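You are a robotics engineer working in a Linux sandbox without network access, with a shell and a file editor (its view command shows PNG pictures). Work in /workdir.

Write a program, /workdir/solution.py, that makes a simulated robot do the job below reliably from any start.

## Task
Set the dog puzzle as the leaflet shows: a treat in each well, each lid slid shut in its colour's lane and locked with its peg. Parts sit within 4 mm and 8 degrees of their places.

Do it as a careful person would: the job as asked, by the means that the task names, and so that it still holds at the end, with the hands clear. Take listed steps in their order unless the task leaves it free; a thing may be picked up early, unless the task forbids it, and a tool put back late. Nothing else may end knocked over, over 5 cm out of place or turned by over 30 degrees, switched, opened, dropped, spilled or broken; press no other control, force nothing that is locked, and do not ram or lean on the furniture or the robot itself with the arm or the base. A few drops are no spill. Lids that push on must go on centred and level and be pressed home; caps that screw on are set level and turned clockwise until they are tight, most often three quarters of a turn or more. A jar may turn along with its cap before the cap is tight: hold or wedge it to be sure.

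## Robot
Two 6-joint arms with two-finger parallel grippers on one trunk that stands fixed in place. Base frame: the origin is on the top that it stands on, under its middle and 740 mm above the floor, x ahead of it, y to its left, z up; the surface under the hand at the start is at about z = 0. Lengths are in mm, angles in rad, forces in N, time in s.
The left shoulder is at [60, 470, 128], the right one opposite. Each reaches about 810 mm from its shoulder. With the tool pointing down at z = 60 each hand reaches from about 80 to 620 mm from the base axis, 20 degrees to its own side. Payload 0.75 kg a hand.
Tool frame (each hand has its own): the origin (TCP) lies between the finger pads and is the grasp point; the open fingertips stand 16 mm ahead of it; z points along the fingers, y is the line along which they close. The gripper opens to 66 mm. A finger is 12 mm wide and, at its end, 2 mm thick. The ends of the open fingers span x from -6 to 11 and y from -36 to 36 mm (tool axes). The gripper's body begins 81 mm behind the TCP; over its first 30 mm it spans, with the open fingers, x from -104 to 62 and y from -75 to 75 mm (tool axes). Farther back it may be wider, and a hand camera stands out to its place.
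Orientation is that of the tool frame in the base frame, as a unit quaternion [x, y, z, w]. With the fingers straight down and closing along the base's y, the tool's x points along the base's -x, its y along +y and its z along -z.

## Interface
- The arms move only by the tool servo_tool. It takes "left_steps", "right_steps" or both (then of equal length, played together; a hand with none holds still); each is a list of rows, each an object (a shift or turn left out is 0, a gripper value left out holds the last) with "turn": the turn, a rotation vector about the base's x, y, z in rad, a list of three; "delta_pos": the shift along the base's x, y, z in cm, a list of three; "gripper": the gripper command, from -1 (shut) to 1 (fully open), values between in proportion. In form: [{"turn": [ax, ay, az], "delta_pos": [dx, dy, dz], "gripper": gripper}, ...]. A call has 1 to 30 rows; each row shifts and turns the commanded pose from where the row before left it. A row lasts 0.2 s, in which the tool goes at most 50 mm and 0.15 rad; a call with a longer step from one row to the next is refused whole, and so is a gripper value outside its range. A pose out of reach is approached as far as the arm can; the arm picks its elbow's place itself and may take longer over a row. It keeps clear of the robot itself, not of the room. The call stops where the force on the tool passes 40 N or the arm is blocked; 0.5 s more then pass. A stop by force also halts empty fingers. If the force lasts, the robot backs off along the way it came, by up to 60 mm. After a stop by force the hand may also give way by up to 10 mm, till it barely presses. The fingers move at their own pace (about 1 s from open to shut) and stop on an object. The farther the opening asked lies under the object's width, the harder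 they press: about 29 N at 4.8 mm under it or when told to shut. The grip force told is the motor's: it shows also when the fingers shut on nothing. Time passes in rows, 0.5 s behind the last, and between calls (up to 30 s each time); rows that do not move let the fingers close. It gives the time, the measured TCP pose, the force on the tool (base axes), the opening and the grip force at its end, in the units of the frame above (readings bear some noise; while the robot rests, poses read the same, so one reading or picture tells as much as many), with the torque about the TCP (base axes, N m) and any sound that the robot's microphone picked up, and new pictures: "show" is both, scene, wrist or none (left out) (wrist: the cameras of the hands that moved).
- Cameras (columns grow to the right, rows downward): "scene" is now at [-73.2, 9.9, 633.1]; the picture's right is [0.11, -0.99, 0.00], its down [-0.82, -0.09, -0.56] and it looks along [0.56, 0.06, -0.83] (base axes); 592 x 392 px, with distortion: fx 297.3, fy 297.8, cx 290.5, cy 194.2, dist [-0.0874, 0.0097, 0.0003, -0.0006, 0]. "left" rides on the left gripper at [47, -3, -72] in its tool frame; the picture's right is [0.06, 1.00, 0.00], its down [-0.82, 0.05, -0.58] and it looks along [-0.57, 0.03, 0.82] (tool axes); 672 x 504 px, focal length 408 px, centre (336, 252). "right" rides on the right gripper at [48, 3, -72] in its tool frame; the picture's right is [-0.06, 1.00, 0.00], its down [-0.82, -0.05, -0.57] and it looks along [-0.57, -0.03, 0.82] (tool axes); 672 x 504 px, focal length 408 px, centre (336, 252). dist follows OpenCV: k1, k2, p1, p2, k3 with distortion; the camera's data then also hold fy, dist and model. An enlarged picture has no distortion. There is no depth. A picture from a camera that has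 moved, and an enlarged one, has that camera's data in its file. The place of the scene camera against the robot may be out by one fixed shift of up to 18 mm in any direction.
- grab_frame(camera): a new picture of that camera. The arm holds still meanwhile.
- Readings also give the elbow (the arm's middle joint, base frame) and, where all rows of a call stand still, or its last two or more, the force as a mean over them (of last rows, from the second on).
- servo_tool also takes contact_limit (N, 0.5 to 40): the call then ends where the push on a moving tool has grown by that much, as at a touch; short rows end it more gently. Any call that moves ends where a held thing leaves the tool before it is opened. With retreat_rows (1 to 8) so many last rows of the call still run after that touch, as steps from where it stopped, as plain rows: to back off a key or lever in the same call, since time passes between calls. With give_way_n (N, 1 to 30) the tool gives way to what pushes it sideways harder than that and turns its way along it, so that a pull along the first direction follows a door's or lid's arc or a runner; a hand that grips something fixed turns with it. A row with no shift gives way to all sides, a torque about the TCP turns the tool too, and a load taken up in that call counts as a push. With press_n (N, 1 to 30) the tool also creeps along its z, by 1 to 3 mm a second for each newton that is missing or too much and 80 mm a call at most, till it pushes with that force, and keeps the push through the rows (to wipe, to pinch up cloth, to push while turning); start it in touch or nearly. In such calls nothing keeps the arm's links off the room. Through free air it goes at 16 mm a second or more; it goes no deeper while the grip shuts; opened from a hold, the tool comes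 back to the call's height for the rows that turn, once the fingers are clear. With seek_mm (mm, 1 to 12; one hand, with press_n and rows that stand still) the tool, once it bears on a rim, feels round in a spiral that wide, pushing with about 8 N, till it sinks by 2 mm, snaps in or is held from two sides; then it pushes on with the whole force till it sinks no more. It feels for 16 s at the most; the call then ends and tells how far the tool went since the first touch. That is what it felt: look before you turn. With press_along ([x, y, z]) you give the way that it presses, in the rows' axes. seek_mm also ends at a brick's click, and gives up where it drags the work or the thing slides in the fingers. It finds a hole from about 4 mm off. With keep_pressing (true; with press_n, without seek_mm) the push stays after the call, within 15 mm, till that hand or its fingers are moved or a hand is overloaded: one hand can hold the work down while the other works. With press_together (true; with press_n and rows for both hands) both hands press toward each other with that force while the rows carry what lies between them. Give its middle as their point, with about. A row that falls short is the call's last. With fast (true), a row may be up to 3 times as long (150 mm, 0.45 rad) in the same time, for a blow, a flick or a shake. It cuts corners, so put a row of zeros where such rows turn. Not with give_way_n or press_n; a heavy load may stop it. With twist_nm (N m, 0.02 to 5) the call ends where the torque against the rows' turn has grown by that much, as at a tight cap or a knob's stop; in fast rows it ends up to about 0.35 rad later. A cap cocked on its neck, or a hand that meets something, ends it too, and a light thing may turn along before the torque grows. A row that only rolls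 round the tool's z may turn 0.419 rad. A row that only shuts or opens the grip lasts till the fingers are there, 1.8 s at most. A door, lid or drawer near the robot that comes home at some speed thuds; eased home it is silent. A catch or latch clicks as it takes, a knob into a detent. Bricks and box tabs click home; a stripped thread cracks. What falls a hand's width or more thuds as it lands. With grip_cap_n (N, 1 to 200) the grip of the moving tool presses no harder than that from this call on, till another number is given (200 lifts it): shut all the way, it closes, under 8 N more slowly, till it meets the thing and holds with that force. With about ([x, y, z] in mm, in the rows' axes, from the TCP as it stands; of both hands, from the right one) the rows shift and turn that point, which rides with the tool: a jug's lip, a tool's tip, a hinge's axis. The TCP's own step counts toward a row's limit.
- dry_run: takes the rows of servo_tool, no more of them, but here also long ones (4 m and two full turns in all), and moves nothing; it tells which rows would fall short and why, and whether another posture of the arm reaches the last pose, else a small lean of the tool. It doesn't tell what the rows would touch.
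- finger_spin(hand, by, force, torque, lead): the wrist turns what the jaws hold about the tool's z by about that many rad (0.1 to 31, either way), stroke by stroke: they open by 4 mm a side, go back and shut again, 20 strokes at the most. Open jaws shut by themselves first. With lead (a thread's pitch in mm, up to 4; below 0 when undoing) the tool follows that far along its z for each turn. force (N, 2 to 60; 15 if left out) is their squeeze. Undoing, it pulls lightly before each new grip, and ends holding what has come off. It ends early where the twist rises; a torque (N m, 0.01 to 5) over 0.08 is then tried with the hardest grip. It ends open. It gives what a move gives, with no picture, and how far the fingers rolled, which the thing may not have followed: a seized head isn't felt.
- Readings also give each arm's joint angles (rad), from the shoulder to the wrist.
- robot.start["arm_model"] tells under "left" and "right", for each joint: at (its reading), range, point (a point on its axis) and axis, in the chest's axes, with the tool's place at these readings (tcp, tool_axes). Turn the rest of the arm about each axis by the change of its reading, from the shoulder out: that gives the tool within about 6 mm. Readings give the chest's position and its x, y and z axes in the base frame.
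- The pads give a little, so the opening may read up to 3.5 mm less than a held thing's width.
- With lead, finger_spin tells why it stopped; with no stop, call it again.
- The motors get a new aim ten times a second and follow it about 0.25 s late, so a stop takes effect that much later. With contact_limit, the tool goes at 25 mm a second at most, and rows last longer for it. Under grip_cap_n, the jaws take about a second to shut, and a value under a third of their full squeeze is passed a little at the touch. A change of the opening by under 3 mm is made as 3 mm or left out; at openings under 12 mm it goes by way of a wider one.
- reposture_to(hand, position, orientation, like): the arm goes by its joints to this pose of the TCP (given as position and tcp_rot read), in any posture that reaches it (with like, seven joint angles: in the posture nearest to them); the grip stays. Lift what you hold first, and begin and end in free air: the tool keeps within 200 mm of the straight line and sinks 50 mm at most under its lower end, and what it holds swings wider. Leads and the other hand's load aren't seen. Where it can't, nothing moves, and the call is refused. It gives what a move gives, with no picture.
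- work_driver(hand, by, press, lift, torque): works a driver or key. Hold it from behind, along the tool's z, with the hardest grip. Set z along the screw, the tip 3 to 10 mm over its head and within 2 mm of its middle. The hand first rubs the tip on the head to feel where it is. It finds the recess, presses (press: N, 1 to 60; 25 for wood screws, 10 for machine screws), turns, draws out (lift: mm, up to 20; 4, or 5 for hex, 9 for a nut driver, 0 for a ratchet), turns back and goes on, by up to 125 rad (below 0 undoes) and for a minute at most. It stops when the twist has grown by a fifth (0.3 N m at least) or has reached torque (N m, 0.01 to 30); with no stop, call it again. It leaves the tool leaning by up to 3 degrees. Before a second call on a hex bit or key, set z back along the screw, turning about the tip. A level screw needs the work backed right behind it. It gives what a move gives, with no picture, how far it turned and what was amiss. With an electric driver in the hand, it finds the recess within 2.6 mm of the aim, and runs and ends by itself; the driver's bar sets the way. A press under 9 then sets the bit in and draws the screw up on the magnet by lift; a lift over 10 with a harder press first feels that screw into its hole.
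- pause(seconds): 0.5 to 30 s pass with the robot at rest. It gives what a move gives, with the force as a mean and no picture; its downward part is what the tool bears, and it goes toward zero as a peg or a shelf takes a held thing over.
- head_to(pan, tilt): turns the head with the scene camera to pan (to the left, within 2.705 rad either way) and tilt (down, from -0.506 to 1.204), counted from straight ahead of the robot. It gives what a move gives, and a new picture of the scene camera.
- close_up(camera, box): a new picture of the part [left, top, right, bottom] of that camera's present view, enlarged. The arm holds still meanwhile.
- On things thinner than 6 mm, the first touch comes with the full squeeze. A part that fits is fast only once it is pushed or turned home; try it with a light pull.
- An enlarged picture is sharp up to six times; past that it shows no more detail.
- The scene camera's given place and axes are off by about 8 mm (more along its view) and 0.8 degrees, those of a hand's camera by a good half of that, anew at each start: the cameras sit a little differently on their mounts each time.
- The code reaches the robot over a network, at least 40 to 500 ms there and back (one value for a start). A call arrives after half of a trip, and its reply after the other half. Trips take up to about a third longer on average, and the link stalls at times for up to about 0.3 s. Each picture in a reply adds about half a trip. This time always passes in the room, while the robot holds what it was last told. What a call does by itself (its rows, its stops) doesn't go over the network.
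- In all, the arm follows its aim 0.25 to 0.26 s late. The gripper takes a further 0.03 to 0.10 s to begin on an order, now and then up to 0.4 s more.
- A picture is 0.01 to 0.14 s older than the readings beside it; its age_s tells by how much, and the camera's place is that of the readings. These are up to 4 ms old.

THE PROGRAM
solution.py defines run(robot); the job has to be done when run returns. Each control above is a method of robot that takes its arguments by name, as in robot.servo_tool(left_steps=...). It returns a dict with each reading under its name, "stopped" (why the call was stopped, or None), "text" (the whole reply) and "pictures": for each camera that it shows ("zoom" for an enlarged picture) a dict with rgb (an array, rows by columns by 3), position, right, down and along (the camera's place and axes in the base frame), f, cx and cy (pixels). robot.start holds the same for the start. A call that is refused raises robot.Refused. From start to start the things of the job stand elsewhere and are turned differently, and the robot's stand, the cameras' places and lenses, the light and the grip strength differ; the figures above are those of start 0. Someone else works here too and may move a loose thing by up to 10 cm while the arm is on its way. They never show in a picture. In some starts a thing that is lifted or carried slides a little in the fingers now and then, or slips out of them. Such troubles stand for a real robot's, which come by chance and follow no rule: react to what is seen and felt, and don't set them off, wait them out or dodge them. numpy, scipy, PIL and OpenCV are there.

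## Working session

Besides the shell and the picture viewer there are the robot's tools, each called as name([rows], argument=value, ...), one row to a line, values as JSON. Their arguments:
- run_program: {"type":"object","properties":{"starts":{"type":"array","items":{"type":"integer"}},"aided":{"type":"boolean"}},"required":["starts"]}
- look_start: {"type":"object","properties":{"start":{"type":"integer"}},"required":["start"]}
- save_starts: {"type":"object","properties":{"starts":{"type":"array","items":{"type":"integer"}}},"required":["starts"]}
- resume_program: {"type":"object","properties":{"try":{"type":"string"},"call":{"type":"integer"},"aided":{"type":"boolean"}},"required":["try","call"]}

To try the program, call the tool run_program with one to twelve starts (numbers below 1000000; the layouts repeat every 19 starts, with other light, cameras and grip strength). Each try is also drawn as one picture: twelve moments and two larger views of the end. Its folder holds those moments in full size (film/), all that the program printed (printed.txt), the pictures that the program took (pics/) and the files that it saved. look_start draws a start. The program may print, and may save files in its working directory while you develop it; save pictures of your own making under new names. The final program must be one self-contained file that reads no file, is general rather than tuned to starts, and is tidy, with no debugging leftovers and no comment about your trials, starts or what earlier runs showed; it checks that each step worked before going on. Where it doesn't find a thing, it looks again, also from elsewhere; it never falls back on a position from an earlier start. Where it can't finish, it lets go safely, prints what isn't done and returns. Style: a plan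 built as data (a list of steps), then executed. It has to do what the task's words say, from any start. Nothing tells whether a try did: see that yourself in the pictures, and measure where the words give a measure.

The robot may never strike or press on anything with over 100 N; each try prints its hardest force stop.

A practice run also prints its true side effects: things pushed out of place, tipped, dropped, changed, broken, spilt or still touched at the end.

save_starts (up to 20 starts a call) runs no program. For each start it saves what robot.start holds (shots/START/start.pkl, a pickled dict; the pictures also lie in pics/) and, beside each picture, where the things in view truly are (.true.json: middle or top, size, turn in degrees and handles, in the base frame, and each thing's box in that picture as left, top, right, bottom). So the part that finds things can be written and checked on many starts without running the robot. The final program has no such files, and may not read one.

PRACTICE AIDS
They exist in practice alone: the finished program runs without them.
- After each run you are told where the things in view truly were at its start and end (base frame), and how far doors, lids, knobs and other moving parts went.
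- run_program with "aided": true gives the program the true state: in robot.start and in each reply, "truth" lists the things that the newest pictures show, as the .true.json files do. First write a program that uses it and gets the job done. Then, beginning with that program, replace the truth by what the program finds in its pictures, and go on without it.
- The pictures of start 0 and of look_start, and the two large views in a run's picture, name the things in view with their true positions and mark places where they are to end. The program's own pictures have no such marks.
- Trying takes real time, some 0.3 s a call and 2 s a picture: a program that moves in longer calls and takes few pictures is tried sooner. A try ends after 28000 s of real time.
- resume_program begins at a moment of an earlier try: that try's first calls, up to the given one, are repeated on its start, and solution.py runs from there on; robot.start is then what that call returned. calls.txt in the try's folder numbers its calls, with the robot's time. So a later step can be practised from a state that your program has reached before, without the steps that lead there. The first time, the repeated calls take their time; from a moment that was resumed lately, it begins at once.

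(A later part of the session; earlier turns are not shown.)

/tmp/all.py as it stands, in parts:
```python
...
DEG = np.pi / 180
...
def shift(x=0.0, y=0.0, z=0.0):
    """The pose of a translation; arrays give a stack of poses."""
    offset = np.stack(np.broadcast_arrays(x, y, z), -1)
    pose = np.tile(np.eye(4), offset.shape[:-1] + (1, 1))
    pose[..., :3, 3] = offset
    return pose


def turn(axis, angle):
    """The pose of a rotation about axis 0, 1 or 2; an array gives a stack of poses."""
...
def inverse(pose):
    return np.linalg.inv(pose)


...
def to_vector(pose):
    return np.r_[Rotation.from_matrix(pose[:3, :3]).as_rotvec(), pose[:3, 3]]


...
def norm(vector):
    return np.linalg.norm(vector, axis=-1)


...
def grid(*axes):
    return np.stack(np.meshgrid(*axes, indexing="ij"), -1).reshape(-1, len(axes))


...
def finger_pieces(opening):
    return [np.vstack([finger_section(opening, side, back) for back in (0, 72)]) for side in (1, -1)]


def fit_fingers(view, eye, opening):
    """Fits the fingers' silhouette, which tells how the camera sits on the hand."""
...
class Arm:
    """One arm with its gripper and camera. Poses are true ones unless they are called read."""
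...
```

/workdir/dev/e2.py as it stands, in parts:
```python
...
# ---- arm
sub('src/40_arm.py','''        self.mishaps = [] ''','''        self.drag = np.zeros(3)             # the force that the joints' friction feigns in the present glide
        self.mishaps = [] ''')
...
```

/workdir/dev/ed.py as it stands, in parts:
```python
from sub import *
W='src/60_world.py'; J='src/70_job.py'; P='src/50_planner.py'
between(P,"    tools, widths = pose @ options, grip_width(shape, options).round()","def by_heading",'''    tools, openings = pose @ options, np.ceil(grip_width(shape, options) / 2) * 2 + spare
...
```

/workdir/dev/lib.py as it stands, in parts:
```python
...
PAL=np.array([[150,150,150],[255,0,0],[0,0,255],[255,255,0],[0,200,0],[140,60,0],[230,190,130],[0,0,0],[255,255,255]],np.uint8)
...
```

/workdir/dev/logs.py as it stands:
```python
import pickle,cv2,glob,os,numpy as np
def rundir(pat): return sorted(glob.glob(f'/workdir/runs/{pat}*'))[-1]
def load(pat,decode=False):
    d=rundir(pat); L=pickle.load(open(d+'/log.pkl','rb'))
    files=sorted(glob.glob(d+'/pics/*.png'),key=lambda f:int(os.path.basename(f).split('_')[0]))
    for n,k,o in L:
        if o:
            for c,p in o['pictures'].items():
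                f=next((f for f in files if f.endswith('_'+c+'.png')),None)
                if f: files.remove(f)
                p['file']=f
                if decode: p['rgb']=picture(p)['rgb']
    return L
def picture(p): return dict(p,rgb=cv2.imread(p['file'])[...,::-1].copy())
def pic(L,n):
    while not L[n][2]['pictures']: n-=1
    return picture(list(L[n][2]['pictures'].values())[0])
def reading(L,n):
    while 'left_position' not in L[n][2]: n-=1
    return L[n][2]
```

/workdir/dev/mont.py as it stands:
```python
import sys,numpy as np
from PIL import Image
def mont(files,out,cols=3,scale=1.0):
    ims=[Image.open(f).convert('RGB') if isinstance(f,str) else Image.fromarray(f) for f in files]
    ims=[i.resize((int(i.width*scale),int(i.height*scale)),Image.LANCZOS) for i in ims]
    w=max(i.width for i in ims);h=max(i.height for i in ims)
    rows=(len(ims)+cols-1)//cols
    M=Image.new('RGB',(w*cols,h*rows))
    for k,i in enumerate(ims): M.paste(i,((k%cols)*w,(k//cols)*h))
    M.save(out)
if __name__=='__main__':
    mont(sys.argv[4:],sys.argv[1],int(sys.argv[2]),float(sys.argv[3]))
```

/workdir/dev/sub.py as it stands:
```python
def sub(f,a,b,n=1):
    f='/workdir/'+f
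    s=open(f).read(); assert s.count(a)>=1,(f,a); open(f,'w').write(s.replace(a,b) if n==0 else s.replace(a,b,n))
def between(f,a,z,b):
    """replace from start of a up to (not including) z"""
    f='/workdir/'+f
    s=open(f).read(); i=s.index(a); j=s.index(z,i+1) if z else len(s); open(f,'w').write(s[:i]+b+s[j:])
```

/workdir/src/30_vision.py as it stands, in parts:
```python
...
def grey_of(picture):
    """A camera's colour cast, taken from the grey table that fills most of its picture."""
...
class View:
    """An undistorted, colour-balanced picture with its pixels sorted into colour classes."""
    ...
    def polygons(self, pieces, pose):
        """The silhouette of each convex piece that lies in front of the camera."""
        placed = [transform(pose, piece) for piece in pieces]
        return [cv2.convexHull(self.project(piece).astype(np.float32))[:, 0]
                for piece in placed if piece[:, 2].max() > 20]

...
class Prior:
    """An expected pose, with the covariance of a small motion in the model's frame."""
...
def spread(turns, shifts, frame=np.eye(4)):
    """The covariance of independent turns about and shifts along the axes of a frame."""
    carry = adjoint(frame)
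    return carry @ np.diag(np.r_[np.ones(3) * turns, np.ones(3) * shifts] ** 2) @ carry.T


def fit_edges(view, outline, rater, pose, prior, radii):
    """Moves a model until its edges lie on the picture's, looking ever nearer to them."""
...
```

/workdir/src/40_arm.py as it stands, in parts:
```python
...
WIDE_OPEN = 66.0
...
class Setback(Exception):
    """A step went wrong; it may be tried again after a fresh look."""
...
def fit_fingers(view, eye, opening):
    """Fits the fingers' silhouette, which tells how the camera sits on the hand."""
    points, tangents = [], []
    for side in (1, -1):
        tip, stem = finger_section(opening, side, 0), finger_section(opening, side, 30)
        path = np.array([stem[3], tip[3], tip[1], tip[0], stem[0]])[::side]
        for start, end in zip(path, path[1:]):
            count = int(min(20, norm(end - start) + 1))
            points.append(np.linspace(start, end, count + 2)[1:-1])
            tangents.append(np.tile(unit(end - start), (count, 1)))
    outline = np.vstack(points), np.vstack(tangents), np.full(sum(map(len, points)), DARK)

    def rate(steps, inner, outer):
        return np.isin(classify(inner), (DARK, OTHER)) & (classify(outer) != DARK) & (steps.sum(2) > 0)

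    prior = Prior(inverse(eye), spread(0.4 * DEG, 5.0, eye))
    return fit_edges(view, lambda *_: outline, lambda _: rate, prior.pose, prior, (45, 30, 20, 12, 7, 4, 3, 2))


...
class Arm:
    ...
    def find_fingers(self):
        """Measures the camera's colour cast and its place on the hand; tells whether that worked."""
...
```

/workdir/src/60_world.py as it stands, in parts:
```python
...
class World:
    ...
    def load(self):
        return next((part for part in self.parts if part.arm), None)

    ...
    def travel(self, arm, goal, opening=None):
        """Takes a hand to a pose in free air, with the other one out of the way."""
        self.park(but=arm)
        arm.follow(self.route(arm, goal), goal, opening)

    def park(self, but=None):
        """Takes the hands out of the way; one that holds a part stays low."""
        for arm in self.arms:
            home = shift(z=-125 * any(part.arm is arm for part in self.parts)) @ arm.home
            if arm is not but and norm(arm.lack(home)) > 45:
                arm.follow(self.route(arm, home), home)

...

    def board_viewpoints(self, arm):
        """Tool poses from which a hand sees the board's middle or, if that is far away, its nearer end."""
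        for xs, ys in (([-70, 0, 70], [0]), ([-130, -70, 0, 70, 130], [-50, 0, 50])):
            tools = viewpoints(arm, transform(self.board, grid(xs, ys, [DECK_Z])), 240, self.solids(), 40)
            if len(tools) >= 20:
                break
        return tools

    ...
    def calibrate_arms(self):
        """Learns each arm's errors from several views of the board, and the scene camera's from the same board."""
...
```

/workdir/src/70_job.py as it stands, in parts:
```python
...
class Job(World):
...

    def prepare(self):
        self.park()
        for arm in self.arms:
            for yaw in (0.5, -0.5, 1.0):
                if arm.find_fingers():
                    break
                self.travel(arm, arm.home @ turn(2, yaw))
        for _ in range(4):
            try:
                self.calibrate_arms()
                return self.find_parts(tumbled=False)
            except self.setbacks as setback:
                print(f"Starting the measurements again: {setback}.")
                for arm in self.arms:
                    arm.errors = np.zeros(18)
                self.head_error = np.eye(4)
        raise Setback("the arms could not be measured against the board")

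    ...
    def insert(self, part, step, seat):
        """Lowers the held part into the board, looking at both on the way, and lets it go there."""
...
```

```bash
cd /workdir/dev; cat > t20.py <<'EOF'
from lib import *
import pickle,json
from PIL import Image
st=pickle.load(open('../shots/208/start.pkl','rb'))
class R: start=st
def P(n,run='023_start208'):
    f=f'../runs/{run}/pics/{n}'; return dict(json.load(open(f+'.json')),rgb=np.array(Image.open(f+'.png').convert('RGB')))
if __name__=='__main__':
  ims=[]
  for side,names in (('left',['004_left']),('right',['000_right','005_right','007_right','010_right'])):
    arm=Arm(R,side)
    for n in names:
        p=P(n); g=grey_of(p); v=View(p,g); f=fit_fingers(v,arm.eye,arm.opening)
        d=to_vector(inverse(arm.eye)@inverse(f.pose))
        print(n,g,arm.opening,f.matched,f.expected,d[:3]/DEG,d[3:])
        im=np.clip(v.image,0,255).astype(np.uint8).copy()
        for pose,c in ((inverse(arm.eye),(255,0,0)),(f.pose,(0,255,0))):
            for poly in v.polygons(finger_pieces(arm.opening),pose): cv2.polylines(im,[poly.astype(np.int32)],True,c,1)
        if n[:3] in('004','005'): ims+=[im[130:400],PAL[v.labels][130:400]]
  mont(ims,'m.png',2,1.0)
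EOF
python t20.py
```

```text
004_left [1.01 1.01 0.97] 65.9 98 106 [ 0.24  0.05 -0.09] [-0.28 -0.43 -3.56]
000_right [1.03 1.   0.97] 65.9 106 106 [-0.05  0.08 -0.08] [ 1.57 -9.28 -5.94]
005_right [1.03 1.   0.97] 65.9 30 106 [-0.02  0.03 -0.05] [  1.92  -1.65 -13.99]
007_right [1.03 1.   0.97] 65.9 19 106 [-0.    0.02 -0.03] [-0.39  0.71 -8.95]
010_right [1.03 1.   0.97] 65.9 21 105 [-0.01 -0.01  0.01] [-3.78 -2.26  4.65]
```

View /workdir/dev/m.png

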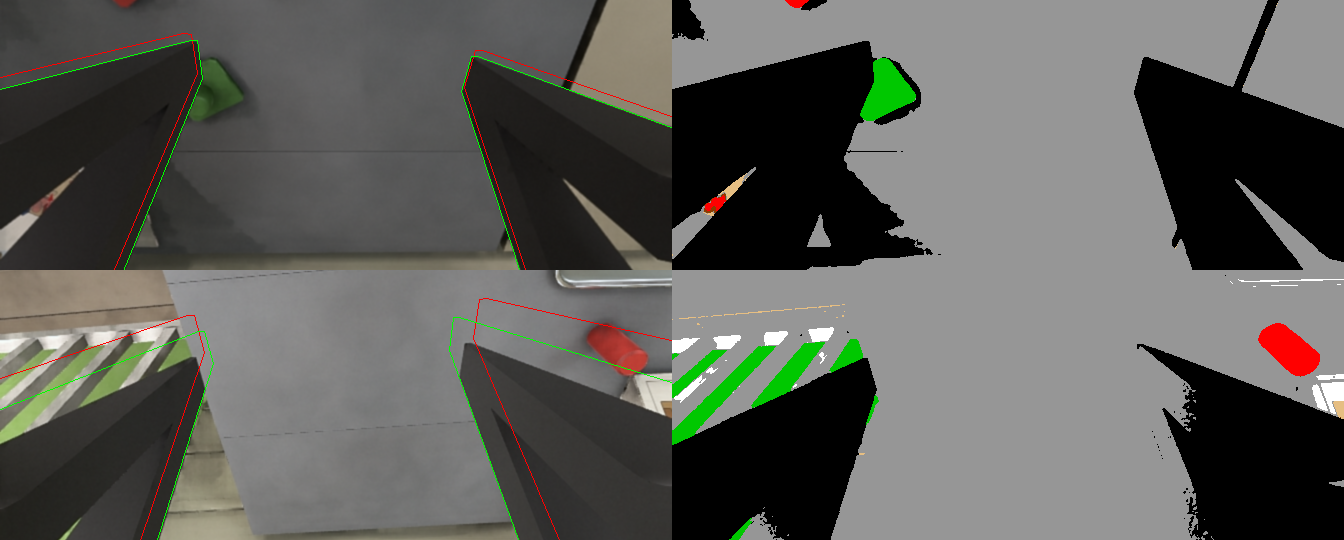

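```bash
cd /workdir/dev; cat > /tmp/e.py <<'EOF'
import sys; sys.path.insert(0,'/workdir/dev')
from sub import *
sub('src/40_arm.py','''    prior = Prior(inverse(eye), spread(0.4 * DEG, 5.0, eye))
    return fit_edges(view, lambda *_: outline, lambda _: rate, prior.pose, prior, (45, 30, 20, 12, 7, 4, 3, 2))
''','''    prior = Prior(inverse(eye), spread(0.4 * DEG, 6.0, eye))
    fits = [fit_edges(view, lambda *_: outline, lambda _: rate, pose, prior, (24, 16, 11, 7, 4, 3, 2))
            for pose in shift(*grid([-10, 0, 10], [-14, -7, 0, 7, 14], [-10, 0, 10]).T) @ prior.pose]
    return max(fits, key=lambda fit: fit.score)
''')
sub('src/70_job.py','''    def prepare(self):
        self.park()
        for arm in self.arms:
            for yaw in (0.5, -0.5, 1.0):
                if arm.find_fingers():
                    break
                self.travel(arm, arm.home @ turn(2, yaw))
        for _ in range(4):
            try:
                self.calibrate_arms()
''','''    def prepare(self):
        for _ in range(4):
            try:
                for arm in self.arms:
                    self.calibrate_camera(arm)
                self.calibrate_arms()
''')
sub('src/60_world.py','''    def board_viewpoints(self, arm):
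''','''    def calibrate_camera(self, arm):
        """Learns how a camera sits on its hand, turning the hand until the fingers show against a plain ground."""
        self.park()
        for yaw in (0.6, -0.6, 1.2, -1.2, 1.8, -1.8, 0.0):
            if arm.find_fingers():
                return
            self.travel(arm, arm.home @ turn(2, yaw), WIDE_OPEN)
        raise Setback(f"the {arm.side} hand's camera does not make out its fingers")

    def board_viewpoints(self, arm):
''')
EOF
python /tmp/e.py; python t20.py
```

```text
004_left [1.01 1.01 0.97] 65.9 98 106 [ 0.24  0.04 -0.09] [-0.28 -0.43 -3.56]
000_right [1.03 1.   0.97] 65.9 106 106 [-0.06  0.08 -0.08] [ 1.58 -9.29 -5.93]
005_right [1.03 1.   0.97] 65.9 106 106 [-0.06  0.04 -0.07] [ 1.65 -9.3  -5.93]
007_right [1.03 1.   0.97] 65.9 105 106 [-0.07  0.04 -0.07] [ 1.65 -9.31 -5.92]
010_right [1.03 1.   0.97] 65.9 101 106 [-0.06  0.09 -0.07] [ 1.56 -9.29 -5.92]
```

save_starts(starts=[300,301,302,303,304,305,306,307,308,309,310,311,312,313,314,315,316,317,318,319])

```text
shots/300: start.pkl, pics/000_scene.true.json, pics/000_right.true.json, pics/000_left.true.json
shots/301: start.pkl, pics/000_scene.true.json, pics/000_right.true.json, pics/000_left.true.json
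shots/302: start.pkl, pics/000_scene.true.json, pics/000_right.true.json, pics/000_left.true.json
shots/303: start.pkl, pics/000_scene.true.json, pics/000_right.true.json, pics/000_left.true.json
shots/304: start.pkl, pics/000_scene.true.json, pics/000_right.true.json, pics/000_left.true.json
shots/305: start.pkl, pics/000_scene.true.json, pics/000_right.true.json, pics/000_left.true.json
shots/306: start.pkl, pics/000_scene.true.json, pics/000_right.true.json, pics/000_left.true.json
shots/307: start.pkl, pics/000_scene.true.json, pics/000_right.true.json, pics/000_left.true.json
shots/308: start.pkl, pics/000_scene.true.json, pics/000_right.true.json, pics/000_left.true.json
shots/309: start.pkl, pics/000_scene.true.json, pics/000_right.true.json, pics/000_left.true.json
shots/310: start.pkl, pics/000_scene.true.json, pics/000_right.true.json, pics/000_left.true.json
shots/311: start.pkl, pics/000_scene.true.json, pics/000_right.true.json, pics/000_left.true.json
shots/312: start.pkl, pics/000_scene.true.json, pics/000_right.true.json, pics/000_left.true.json
shots/313: start.pkl, pics/000_scene.true.json, pics/000_right.true.json, pics/000_left.true.json
shots/314: start.pkl, pics/000_scene.true.json, pics/000_right.true.json, pics/000_left.true.json
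shots/315: start.pkl, pics/000_scene.true.json, pics/000_right.true.json, pics/000_left.true.json
shots/316: start.pkl, pics/000_scene.true.json, pics/000_right.true.json, pics/000_left.true.json
shots/317: start.pkl, pics/000_scene.true.json, pics/000_right.true.json, pics/000_left.true.json
shots/318: start.pkl, pics/000_scene.true.json, pics/000_right.true.json, pics/000_left.true.json
shots/319: start.pkl, pics/000_scene.true.json, pics/000_right.true.json, pics/000_left.true.json
```

save_starts(starts=[320,321,322,323,324,325,326,327,328,329,330,331,332,333,334,335,336,337,338,339])

```text
shots/320: start.pkl, pics/000_scene.true.json, pics/000_right.true.json, pics/000_left.true.json
shots/321: start.pkl, pics/000_scene.true.json, pics/000_right.true.json, pics/000_left.true.json
shots/322: start.pkl, pics/000_scene.true.json, pics/000_right.true.json, pics/000_left.true.json
shots/323: start.pkl, pics/000_scene.true.json, pics/000_right.true.json, pics/000_left.true.json
shots/324: start.pkl, pics/000_scene.true.json, pics/000_right.true.json, pics/000_left.true.json
shots/325: start.pkl, pics/000_scene.true.json, pics/000_right.true.json, pics/000_left.true.json
shots/326: start.pkl, pics/000_scene.true.json, pics/000_right.true.json, pics/000_left.true.json
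shots/327: start.pkl, pics/000_scene.true.json, pics/000_right.true.json, pics/000_left.true.json
shots/328: start.pkl, pics/000_scene.true.json, pics/000_right.true.json, pics/000_left.true.json
shots/329: start.pkl, pics/000_scene.true.json, pics/000_right.true.json, pics/000_left.true.json
shots/330: start.pkl, pics/000_scene.true.json, pics/000_right.true.json, pics/000_left.true.json
shots/331: start.pkl, pics/000_scene.true.json, pics/000_right.true.json, pics/000_left.true.json
shots/332: start.pkl, pics/000_scene.true.json, pics/000_right.true.json, pics/000_left.true.json
shots/333: start.pkl, pics/000_scene.true.json, pics/000_right.true.json, pics/000_left.true.json
shots/334: start.pkl, pics/000_scene.true.json, pics/000_right.true.json, pics/000_left.true.json
shots/335: start.pkl, pics/000_scene.true.json, pics/000_right.true.json, pics/000_left.true.json
shots/336: start.pkl, pics/000_scene.true.json, pics/000_right.true.json, pics/000_left.true.json
shots/337: start.pkl, pics/000_scene.true.json, pics/000_right.true.json, pics/000_left.true.json
shots/338: start.pkl, pics/000_scene.true.json, pics/000_right.true.json, pics/000_left.true.json
shots/339: start.pkl, pics/000_scene.true.json, pics/000_right.true.json, pics/000_left.true.json
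```

```bash
cd /workdir/dev; cat > t21.py <<'EOF'
from lib import *
import pickle,json,time,os
from PIL import Image
rows=[];t0=time.time()
for d in sorted(glob.glob('../shots/*')):
    st=pickle.load(open(d+'/start.pkl','rb'))
    class R: start=st
    for side in ('left','right'):
        arm=Arm(R,side); p=st['pictures'][side]; f=fit_fingers(View(p,grey_of(p)),arm.eye,arm.opening)
        rows.append((round(f.share,2),d.split('/')[-1],side,(inverse(f.pose)-arm.eye)[:3,3].round(1)))
print(len(rows),'%.1fs each'%((time.time()-t0)/len(rows)))
for r in sorted(rows,key=first)[:7]: print(r)
E=np.array([r[3] for r in rows if r[0]>.6]); print('sd',E.std(0),'max',np.abs(E).max(0),np.sort(norm(E))[-6:])
rows=[]
st=pickle.load(open('../shots/0/start.pkl','rb'))
class R: start=st
for d in sorted(glob.glob('../runs/02[0-3]_*'))+sorted(glob.glob('../runs/019*')):
    for side in ('left','right'):
        arm=Arm(R,side); out=[]
        for f in sorted(glob.glob(d+f'/pics/00?_{side}.png'))[:2]:
            p=dict(json.load(open(f[:-4]+'.json')),rgb=np.array(Image.open(f).convert('RGB')))
            out.append(fit_fingers(View(p,grey_of(p)),arm.eye,66))
        if len(out)==2: rows.append((round(out[1].share,2),round(out[0].share,2),d[8:],side,round(float(norm((inverse(out[0].pose)-inverse(out[1].pose))[:3,3])),2)))
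print(len(rows))
for r in sorted(rows)[:5]: print(r)
for r in sorted(rows,key=lambda r:-r[-1])[:4]: print(r)
EOF
timeout 570 python t21.py
```

```text
120 0.8s each
(0.7, '333', 'left', array([-1.1, -0.5, -4.9]))
(0.71, '0', 'right', array([5.2, 5.4, 0.7]))
(0.71, '331', 'left', array([-0.5, -0.6,  1.4]))
(0.74, '305', 'right', array([1.4, 2.7, 0.1]))
(0.75, '17', 'right', array([-1.4,  3.7,  1.7]))
(0.76, '324', 'left', array([4.2, 1.5, 3.3]))
(0.77, '317', 'left', array([-7.7, -0.7,  5. ]))
sd [4.01 2.61 5.19] max [10.9  7.5 16.2] [12.3  12.52 12.61 14.48 15.12 16.61]
92
(0.78, 0.93, '023_start212', 'left', 0.1)
(0.82, 0.93, '022_start50', 'left', 0.07)
(0.86, 0.97, '020_start114', 'left', 0.13)
(0.87, 0.94, '020_start107', 'left', 0.12)
(0.87, 0.98, '023_start209', 'left', 0.09)
(0.93, 0.64, '023_start200', 'left', 0.36)
(0.95, 0.78, '021_start127', 'left', 0.24)
(0.94, 0.87, '021_start123', 'left', 0.21)
(1.0, 0.78, '020_start112', 'right', 0.2)
```

```bash
cd /workdir; ls; ls dev src; md5sum solution.py dev/final_023.py; wc -l src/*
```

```text
dev
pics
runs
shots
solution.py
src
start0
dev:
ba.py
build.sh
cal.pkl
cal1.py
cal2.py
cal3.py
colstat.py
e1.py
e2.py
e3.py
ed.py
exp_cal.py
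exp_fric.py
fault.py
final_023.py
fing0.py
fing1.py
harness.py
hook.py
k0.py
k1.py
lib.py
logs.py
m.png
m2.png
m3.png
mont.py
ov.py
ov.txt
ov0.png
ov1.png
ov2.png
ov3.png
ovl.py
parts1.py
rect.py
rep.py
replay.py
show.sh
sub.py
t.py
t1.py
t10.py
t11.py
t12.py
t13.py
t14.py
t15.py
t16.py
t17.py
t18.py
t19.py
t2.py
t20.py
t21.py
t3.py
t4.py
t5.py
t6.py
t7.py
t8.py
t9.py
t_mc.py
t_plan.py
t_scene.py

src:
00_head.py
10_geometry.py
20_models.py
30_vision.py
35_finding.py
40_arm.py
50_planner.py
60_world.py
70_job.py
812d1761e77ca0a8fbe30b7b737ae20f  solution.py
812d1761e77ca0a8fbe30b7b737ae20f  dev/final_023.py
   14 src/00_head.py
  145 src/10_geometry.py
  166 src/20_models.py
  318 src/30_vision.py
  100 src/35_finding.py
  245 src/40_arm.py
  176 src/50_planner.py
  348 src/60_world.py
  448 src/70_job.py
 1960 total
```

```bash
cd /workdir; cat src/60_world.py
```

```text
# ---------------------------------------------------------------- what is where

HEAD_POSES = [(0.08, 1.06), (0.7, 1.05), (-0.6, 1.05), (0.08, 0.85)]
SEAT_SPREAD = {"treat": spread([0.01, 0.01, 0.1], [4, 4, 0.3]), "lid": spread([0.01, 0.01, 0.03], [1, 5, 0.5]),
               "peg": spread([0.02, 0.02, 0.05], [1, 1, 5], shift(z=DECK_Z - FLOOR_Z))}
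# The least merit of a fit that counts; a treat is shaded in its well and mirrored in its dish.
SEAT_MERIT = {"treat": 0.42, "lid": 0.55, "peg": 0.65}
LOOSE_MERIT = {"treat": 0.5, "lid": 0.55, "peg": 0.55}
# How far a close look at the board slants toward the wells, first and second: a lid shows its front, a peg its height.
SLANTS = {"treat": (0, 15 * DEG), "lid": (12 * DEG, 35 * DEG), "peg": (-35 * DEG, 35 * DEG)}


@dataclass(eq=False)
class Part:
    """A part is loose at a pose, set at a seat in the board's frame, held, or not found."""
    shape: Shape
    pose: np.ndarray = None
    seat: np.ndarray = None
    arm: Arm = None
    hold: np.ndarray = None     # the pose of the tool that holds it, in the part's frame
    troubles: int = 0           # how often no way to take it was found
    searches: int = 0           # how often it was missed
    place: np.ndarray = None    # where it was last known to be


class World:
    """What the cameras have shown of the table, and the moves that keep clear of it."""

    def __init__(self, robot):
        self.robot = robot
        self.arms = [Arm(robot, side) for side in ("left", "right")]
        self.parts = [Part(shape) for shape in [TREAT] * 4 + [*LIDS.values(), *PEGS.values()]]
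        self.grey = grey_of(robot.start["pictures"]["scene"])
        self.head_error = np.eye(4)
        self.board = self.leaflet = self.dish = None
        self.decoys = []            # places where a closer look did not find what the scene camera had suggested

    def pose_of(self, part):
        return part.pose if part.seat is None else self.board @ part.seat

    def pose_in_hand(self, part):
        return part.arm.pose @ inverse(part.hold)

    def load(self):
        return next((part for part in self.parts if part.arm), None)

    def floor(self, point):
        """The height of what a loose part would rest on at a point."""
        return DECK_Z + 4 if (np.abs(transform(inverse(self.board), point)[:2]) < BOARD_HALF).all() else 0.0

    def solids(self, but=None):
        """All that a hand has to keep clear of."""
        solids = [solid(column, np.eye(4), 12) for column in MAST]
        solids += [solid(column, shift(*arm.kinematics.shoulder[:2]), 5) for arm in self.arms for column in SHOULDER]
        if self.leaflet is not None:
            solids.append(solid(LEAFLET, self.leaflet, 14))
        if self.board is not None:
            solids.append(solid(np.minimum(BOARD_CORNERS, [np.inf, np.inf, DECK_Z - 4]), self.board, 2))
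            solids += [solid(grid(*box.T), self.board, 1) for box in BOARD.boxes]
        for part in self.parts:
            if part is not but and self.pose_of(part) is not None:
                margin = 6 if part.seat is None else 2
                solids += [solid(piece, self.pose_of(part), margin) for piece in part.shape.pieces]
        return solids

    # moves

    def route(self, arm, goal):
        balls, load = hand_balls(WIDE_OPEN), self.load()
        if load and load.arm is arm:
            balls = np.vstack([balls, np.pad(transform(inverse(load.hold), load.shape.corners[::3]), ((0, 0), (0, 1)))])
        return find_route(arm, goal, balls, self.solids())

    def travel(self, arm, goal, opening=None):
        """Takes a hand to a pose in free air, with the other one out of the way."""
        self.park(but=arm)
        arm.follow(self.route(arm, goal), goal, opening)

    def park(self, but=None):
        """Takes the hands out of the way; one that holds a part stays low."""
        for arm in self.arms:
            home = shift(z=-125 * any(part.arm is arm for part in self.parts)) @ arm.home
            if arm is not but and norm(arm.lack(home)) > 45:
                arm.follow(self.route(arm, home), home)

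    # the scene camera

    def scene(self, head_pose):
        self.park()
        view = View(self.robot.head_to(pan=head_pose[0], tilt=head_pose[1])["pictures"]["scene"], self.grey)
        return view, view.read @ self.head_error

    def enlarged(self, view, camera, points):
        pixels = view.project(transform(inverse(camera), points))
        box = np.r_[np.maximum(pixels.min(0) - 14, 0), np.minimum(pixels.max(0) + 14, view.size)]
        return View(self.robot.close_up(camera="scene", box=box.astype(int).tolist())["pictures"]["zoom"], self.grey)

    def sight_board(self, uncertainty):
        """Finds board and leaflet with the scene camera; gives its read pose and the board's pose before it."""
        for head_pose in HEAD_POSES:
            view, camera = self.scene(head_pose)
            leaflet = spot_leaflet(view, camera)
            if leaflet is not None:
                self.leaflet = leaflet
                view.hide([LEAFLET], inverse(camera) @ leaflet, 1)
            rough = spot_board(view, camera)
            if rough is None:
                continue
            zoom, fits = self.enlarged(view, camera, transform(rough, BOARD_CORNERS)), []
            for pose in inverse(camera) @ rough @ turn(2, np.array([0, np.pi])):
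                prior = Prior(pose, spread([uncertainty * DEG] * 2 + [0.1], [30, 30, 15 * uncertainty]))
                fits.append(fit_board(zoom, prior, pose @ turn(2, np.arange(-8, 9, 2) * DEG), 60))
            fit = max(fits, key=lambda fit: fit.matched)
            if fit.share > 0.3:
                return view.read, fit.pose
        raise Setback("the board is not in sight")

    def find_board(self):
        read, seen = self.sight_board(0.3)
        self.board = levelled(read @ self.head_error @ seen, 0)

    def hide_known(self, view, camera, but=None):
        """Masks the leaflet and the parts whose places are known, as far as they could hide or mimic another."""
        sight = inverse(camera)
        if self.leaflet is not None:
            view.hide([LEAFLET], sight @ self.leaflet, 0)
        for part in self.parts:
            sunk = part.shape is TREAT and part.seat is not None and but and but.shape is not TREAT
            if part is not but and self.pose_of(part) is not None and not sunk:
                view.hide(part.shape.pieces, sight @ self.pose_of(part), 1 + int(view.focal / 150))

    def doubt(self, shape, pose):
        """Counts against a patch of colour that may lie beyond the table's side, or that has misled before."""
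        misled = sum(other is shape and norm(pose[:2, 3] - place) < 25 for other, place in self.decoys)
        return 0.3 * misled + 0.15 * (abs(pose[1, 3]) > 500)

    def spot(self, view, camera, missing, tumbled):
        """Gives the missing parts the best of the patches of their colours."""
        self.hide_known(view, camera)
        for colour in sorted({part.shape.colour for part in missing}):
            sideways = tumbled and colour != TREAT.colour
            while wanted := {part.shape: part for part in missing if part.pose is None and part.shape.colour == colour}:
                options = [(score - self.doubt(shape, pose), pose, part) for shape, part in wanted.items()
                           for score, pose in spot_parts(view, camera, shape, self.floor, sideways)]
                score, pose, part = max(options, key=first, default=(0, None, None))
                if score < 0.3:
                    break
                part.pose = pose
                view.hide(part.shape.pieces, inverse(camera) @ pose, 1 + int(view.focal / 150))

    def find_parts(self, tumbled):
        """Looks for all loose parts with the scene camera, turning the head for those that it misses."""
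        loose = [part for part in self.parts if part.seat is None and not part.arm]
        for part in loose:
            part.pose = None
        for head_pose in HEAD_POSES:
            if missing := [part for part in loose if part.pose is None]:
                self.spot(*self.scene(head_pose), missing, tumbled)
                tumbled = True
        treats = [part.pose for part in loose if part.shape is TREAT and part.pose is not None]
        if len(treats) > (0 if self.dish is None else 3):
            self.dish = np.mean(treats, 0)[:2, 3]

    # the hands' cameras

    def aim_at(self, spot, distance, gaze=-6 * Z):
        """Takes the hand that suits best to where its camera looks at a spot; gives that arm, or None.

        gaze is the way that it should look, and the longer, the more that matters.
        """
        options = []
        for arm in self.arms:
            tools = viewpoints(arm, [spot], distance, self.solids(), 20)
            way = np.abs(arm.joints_for(tools) - arm.joints_for(arm.pose)).max(-1, initial=0)
            sights = unit(spot - (tools @ arm.eye)[:, :3, 3])
            costs = posture_cost(arm, tools) + mishap_cost(arm, tools) - sights @ gaze + way
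            options += [(cost, arm, tool) for cost, tool in zip(costs, tools)]
        _, arm, tool = min(options, key=first, default=(0, None, None))
        if arm:
            self.travel(arm, tool, WIDE_OPEN)
        return arm

    def search(self, part):
        """Looks for a part from nearer by: over the board first, then all over the table."""
        spots = [transform(self.board, [x, 25, DECK_Z]) for x in (-75, 75)]
        middle = spots[0] if part.place is None else part.place
        spots.sort(key=lambda spot: norm(spot - middle))
        if part.searches < 2:
            table = grid([40, 220, 400, 560], np.arange(-450, 451, 180), [0])
            spots += sorted(table, key=lambda spot: norm(spot - middle))
        part.searches += 1
        for spot in spots:
            arm = self.aim_at(spot, 200 if spot[2] else 270)
            if arm and self.locate(arm, part, shift(*spot), 130 if spot[2] else 220):
                return
        raise Setback(f"the {part.shape} is nowhere to be seen")

    def inspect(self, part):
        """Takes a close look at a part on the board, and another from elsewhere if that does not show it."""
        last, kind = self.pose_of(part), part.shape.kind
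        for slant in SLANTS[kind]:
            gaze = -(self.board @ turn(0, slant))[:3, 2]
            arm = self.aim_at(transform(last, part.shape.middle), 185, 14 * gaze)
            if not arm or self.locate(arm, part, last, 100 if kind == "lid" else 40):
                break
            arm.mishaps.append(arm.goal)
        self.expect(part, last)

    def calibrate_camera(self, arm):
        """Learns how a camera sits on its hand, turning the hand until the fingers show against a plain ground."""
        self.park()
        for yaw in (0.6, -0.6, 1.2, -1.2, 1.8, -1.8, 0.0):
            if arm.find_fingers():
                return
            self.travel(arm, arm.home @ turn(2, yaw), WIDE_OPEN)
        raise Setback(f"the {arm.side} hand's camera does not make out its fingers")

    def board_viewpoints(self, arm):
        """Tool poses from which a hand sees the board's middle or, if that is far away, its nearer end."""
        for xs, ys in (([-70, 0, 70], [0]), ([-130, -70, 0, 70, 130], [-50, 0, 50])):
            tools = viewpoints(arm, transform(self.board, grid(xs, ys, [DECK_Z])), 240, self.solids(), 40)
            if len(tools) >= 20:
                break
        return tools

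    def sight_from(self, arm, tool):
        """The board as a hand that may not be calibrated yet sees it from a pose; None if it does not."""
        self.travel(arm, tool, WIDE_OPEN)
        view, camera = arm.look(), arm.camera
        focus = view.on_level(camera, view.centre - [0, 60], DECK_Z)
        poses = [inverse(camera) @ about(focus, turn(2, yaw * DEG) @ shift(z=z)) @ self.board
                 for yaw, z in grid(np.arange(-15, 16, 3), [-10, 10])]
        expected = inverse(camera) @ self.board
        fit = fit_board(view, Prior(expected, spread(0.1, 20, inverse(expected))), poses, 100)
        return Sighting(arm, arm.kinematics.joints(arm.read), fit) if fit.matched > 130 and fit.share > 0.5 else None

    def calibrate_arms(self):
        """Learns each arm's errors from several views of the board, and the scene camera's from the same board."""
        read, seen = self.sight_board(1.0)
        self.board = board = levelled(read @ seen, 0)
        self.head_error = inverse(read) @ board @ inverse(seen)
        sightings, misfit = [], 0.0
        for arm in self.arms:
            own = []
            for tool in far_apart(arm, self.board_viewpoints(arm), 7):
                if not (sighting := self.sight_from(arm, tool)):
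                    continue
                errors, pose, worse = calibrate(self.arms, sightings + own + [sighting], board)
                if worse < misfit + 45:
                    own, misfit, self.board = own + [sighting], worse, pose
                    for each in self.arms:
                        each.errors = errors[each]
                if len(own) == 4:
                    break
            if len(own) < 3:
                raise Setback(f"the {arm.side} hand's views of the board do not agree")
            sightings += own
        read, again = self.sight_board(1.0)
        if norm(difference(levelled(read @ self.head_error @ again, 0), board) * [150, 150, 150, 1, 1, 0]) > 6:
            raise Setback("the board was moved while the arms were measured against it")
        self.head_error = inverse(read) @ self.board @ inverse(again)

    def watch_board(self, arm, view, near):
        """Refits the board in a hand's picture, most exactly about a point of it."""
        sight, bare = inverse(arm.camera), view.hidden.copy()
        for part in self.parts:
            pose = self.pose_in_hand(part) if part.arm else self.pose_of(part)
            if pose is not None:
                view.hide(part.shape.pieces, sight @ pose, 4)
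        expected = sight @ levelled(self.board, 0)
        covariance = spread([0.003, 0.003, 0.03], [6, 6, 1.5], shift(*near))
        fit, *rivals = (fit_edges(view, BOARD.outline, board_rater, pose, Prior(pose, covariance), (14, 10, 7, 4, 3, 2))
                        for pose in expected @ shift(np.array([0, -75, 75])))
        if fit.matched < 0.4 * fit.expected + 8 or any(rival.score > fit.score for rival in rivals):
            raise Setback("the board is not where it was")
        self.board, view.board, view.hidden = arm.camera @ fit.pose, fit.pose, bare

    def watch_load(self, part, view):
        """Refits the held part, which may have slid or swung between the fingers."""
        expected, pads = inverse(part.hold @ part.arm.eye), part.hold @ shift(*PAD)
        spin = 3 if 2 < part.shape.symmetry < YAWS else 8
        swing, enough = (1.2, 0.68) if part.shape is TREAT else (7, 0.8)    # a squat outline hardly shows a swing
        firm = spread(np.array([0.7, 1.2, 0.7]) * DEG, [1, 0.4, 1], pads) + spread([0, 0, 2 * DEG], 0)
        loose = spread(np.array([1.5, swing, 1.5]) * DEG, [3, 0.6, 3], pads) + spread([0, 0, spin * DEG], 0)
        fits = [fit_part(view, part.shape, [expected], covariance) for covariance in (firm, loose)]
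        if max(fit.share for fit in fits) < enough:
            slides = [pads @ shift(x, 0, z) @ turn(1, angle * DEG) @ inverse(pads)
                      for x, z, angle in grid([-4, 0, 4], [-3, 1, 6], [-15, 0, 15])]
            fits += [fit_part(view, part.shape, [expected @ slide], loose) for slide in slides]

        def rank(fit):
            """Only a pose that leaves the part between the fingers counts, and a new one has to be clearly better."""
            pad = transform(inverse(part.arm.eye @ fit.pose), PAD)
            held = (np.abs(pad - part.shape.middle) < part.shape.pieces[-1].max(0) - part.shape.middle + 2).all()
            return held * (fit.share + 0.05 * (fit is fits[0]) + 0.05 * any(fit is near for near in fits[:2]))

        fit = max(fits, key=rank)
        if rank(fit) > 0.55:
            part.hold = inverse(part.arm.eye @ fit.pose)

    def fit_seated(self, view, shape, near, within):
        """The fit of a part that sits in the board, that far around a point; None if none does."""
        distances, fits = norm((self.board @ shape.seats)[:, :2, 3] - near[:2]).round(), []
        for index in np.argsort(distances, kind="stable")[:np.sum(distances < within)]:
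            fits.append(fit_part(view, shape, [view.board @ shape.seats[index]], SEAT_SPREAD[shape.kind]))
            if fits[-1].merit > 0.7:
                break
        return best_fit(fits, SEAT_MERIT[shape.kind])

    def fit_loose(self, view, camera, shape, guess, within):
        """The fit of a part that lies anyhow, that far around a pose; None if none does."""
        spotted = spot_parts(view, camera, shape, self.floor, True, transform(guess, shape.middle), within)
        fits = []
        for pose in [guess] + [pose for score, pose in spotted[:2] if score > 0.3]:
            middle = transform(pose, shape.middle)
            turns, depth = ([0.15, 0.15, 0.2], 5) if self.floor(middle) else ([0.005, 0.005, 0.2], 3)
            covariance = spread(turns, [10, 10, depth], inverse(pose) @ shift(*middle))
            fits.append(fit_part(view, shape, [inverse(camera) @ pose], covariance))
        return best_fit(fits, LOOSE_MERIT[shape.kind])

    def locate(self, arm, part, guess, within):
        """Looks for a part that is not held, that far around a pose; tells whether it is there."""
        view, shape, near = arm.look(), part.shape, transform(guess, part.shape.middle)
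        on_board = self.floor(near) > 0
        if on_board:
            self.watch_board(arm, view, transform(inverse(self.board), near))
        self.hide_known(view, arm.camera, but=part)
        fit = self.fit_seated(view, shape, near, within) if on_board else None
        if not fit or (fit.merit < 0.7 and shape is not TREAT):
            loose = self.fit_loose(view, arm.camera, shape, guess, within)
            fit = loose if loose and (not fit or loose.merit > fit.merit + 0.2) else fit
        part.pose, part.seat = arm.camera @ fit.pose if fit else None, None
        return fit is not None

    def expect(self, part, last):
        """Gives up the step if a look did not find the part near its last pose."""
        part.place = last[:3, 3]
        if self.pose_of(part) is None:
            self.decoys.append((part.shape, last[:2, 3]))
            raise Setback(f"the {part.shape} is not where it was")

    def watch_part(self, arm, part, within):
        """Refits a part near its last pose."""
        last = self.pose_of(part)
        self.locate(arm, part, last, within)
        self.expect(part, last)
```

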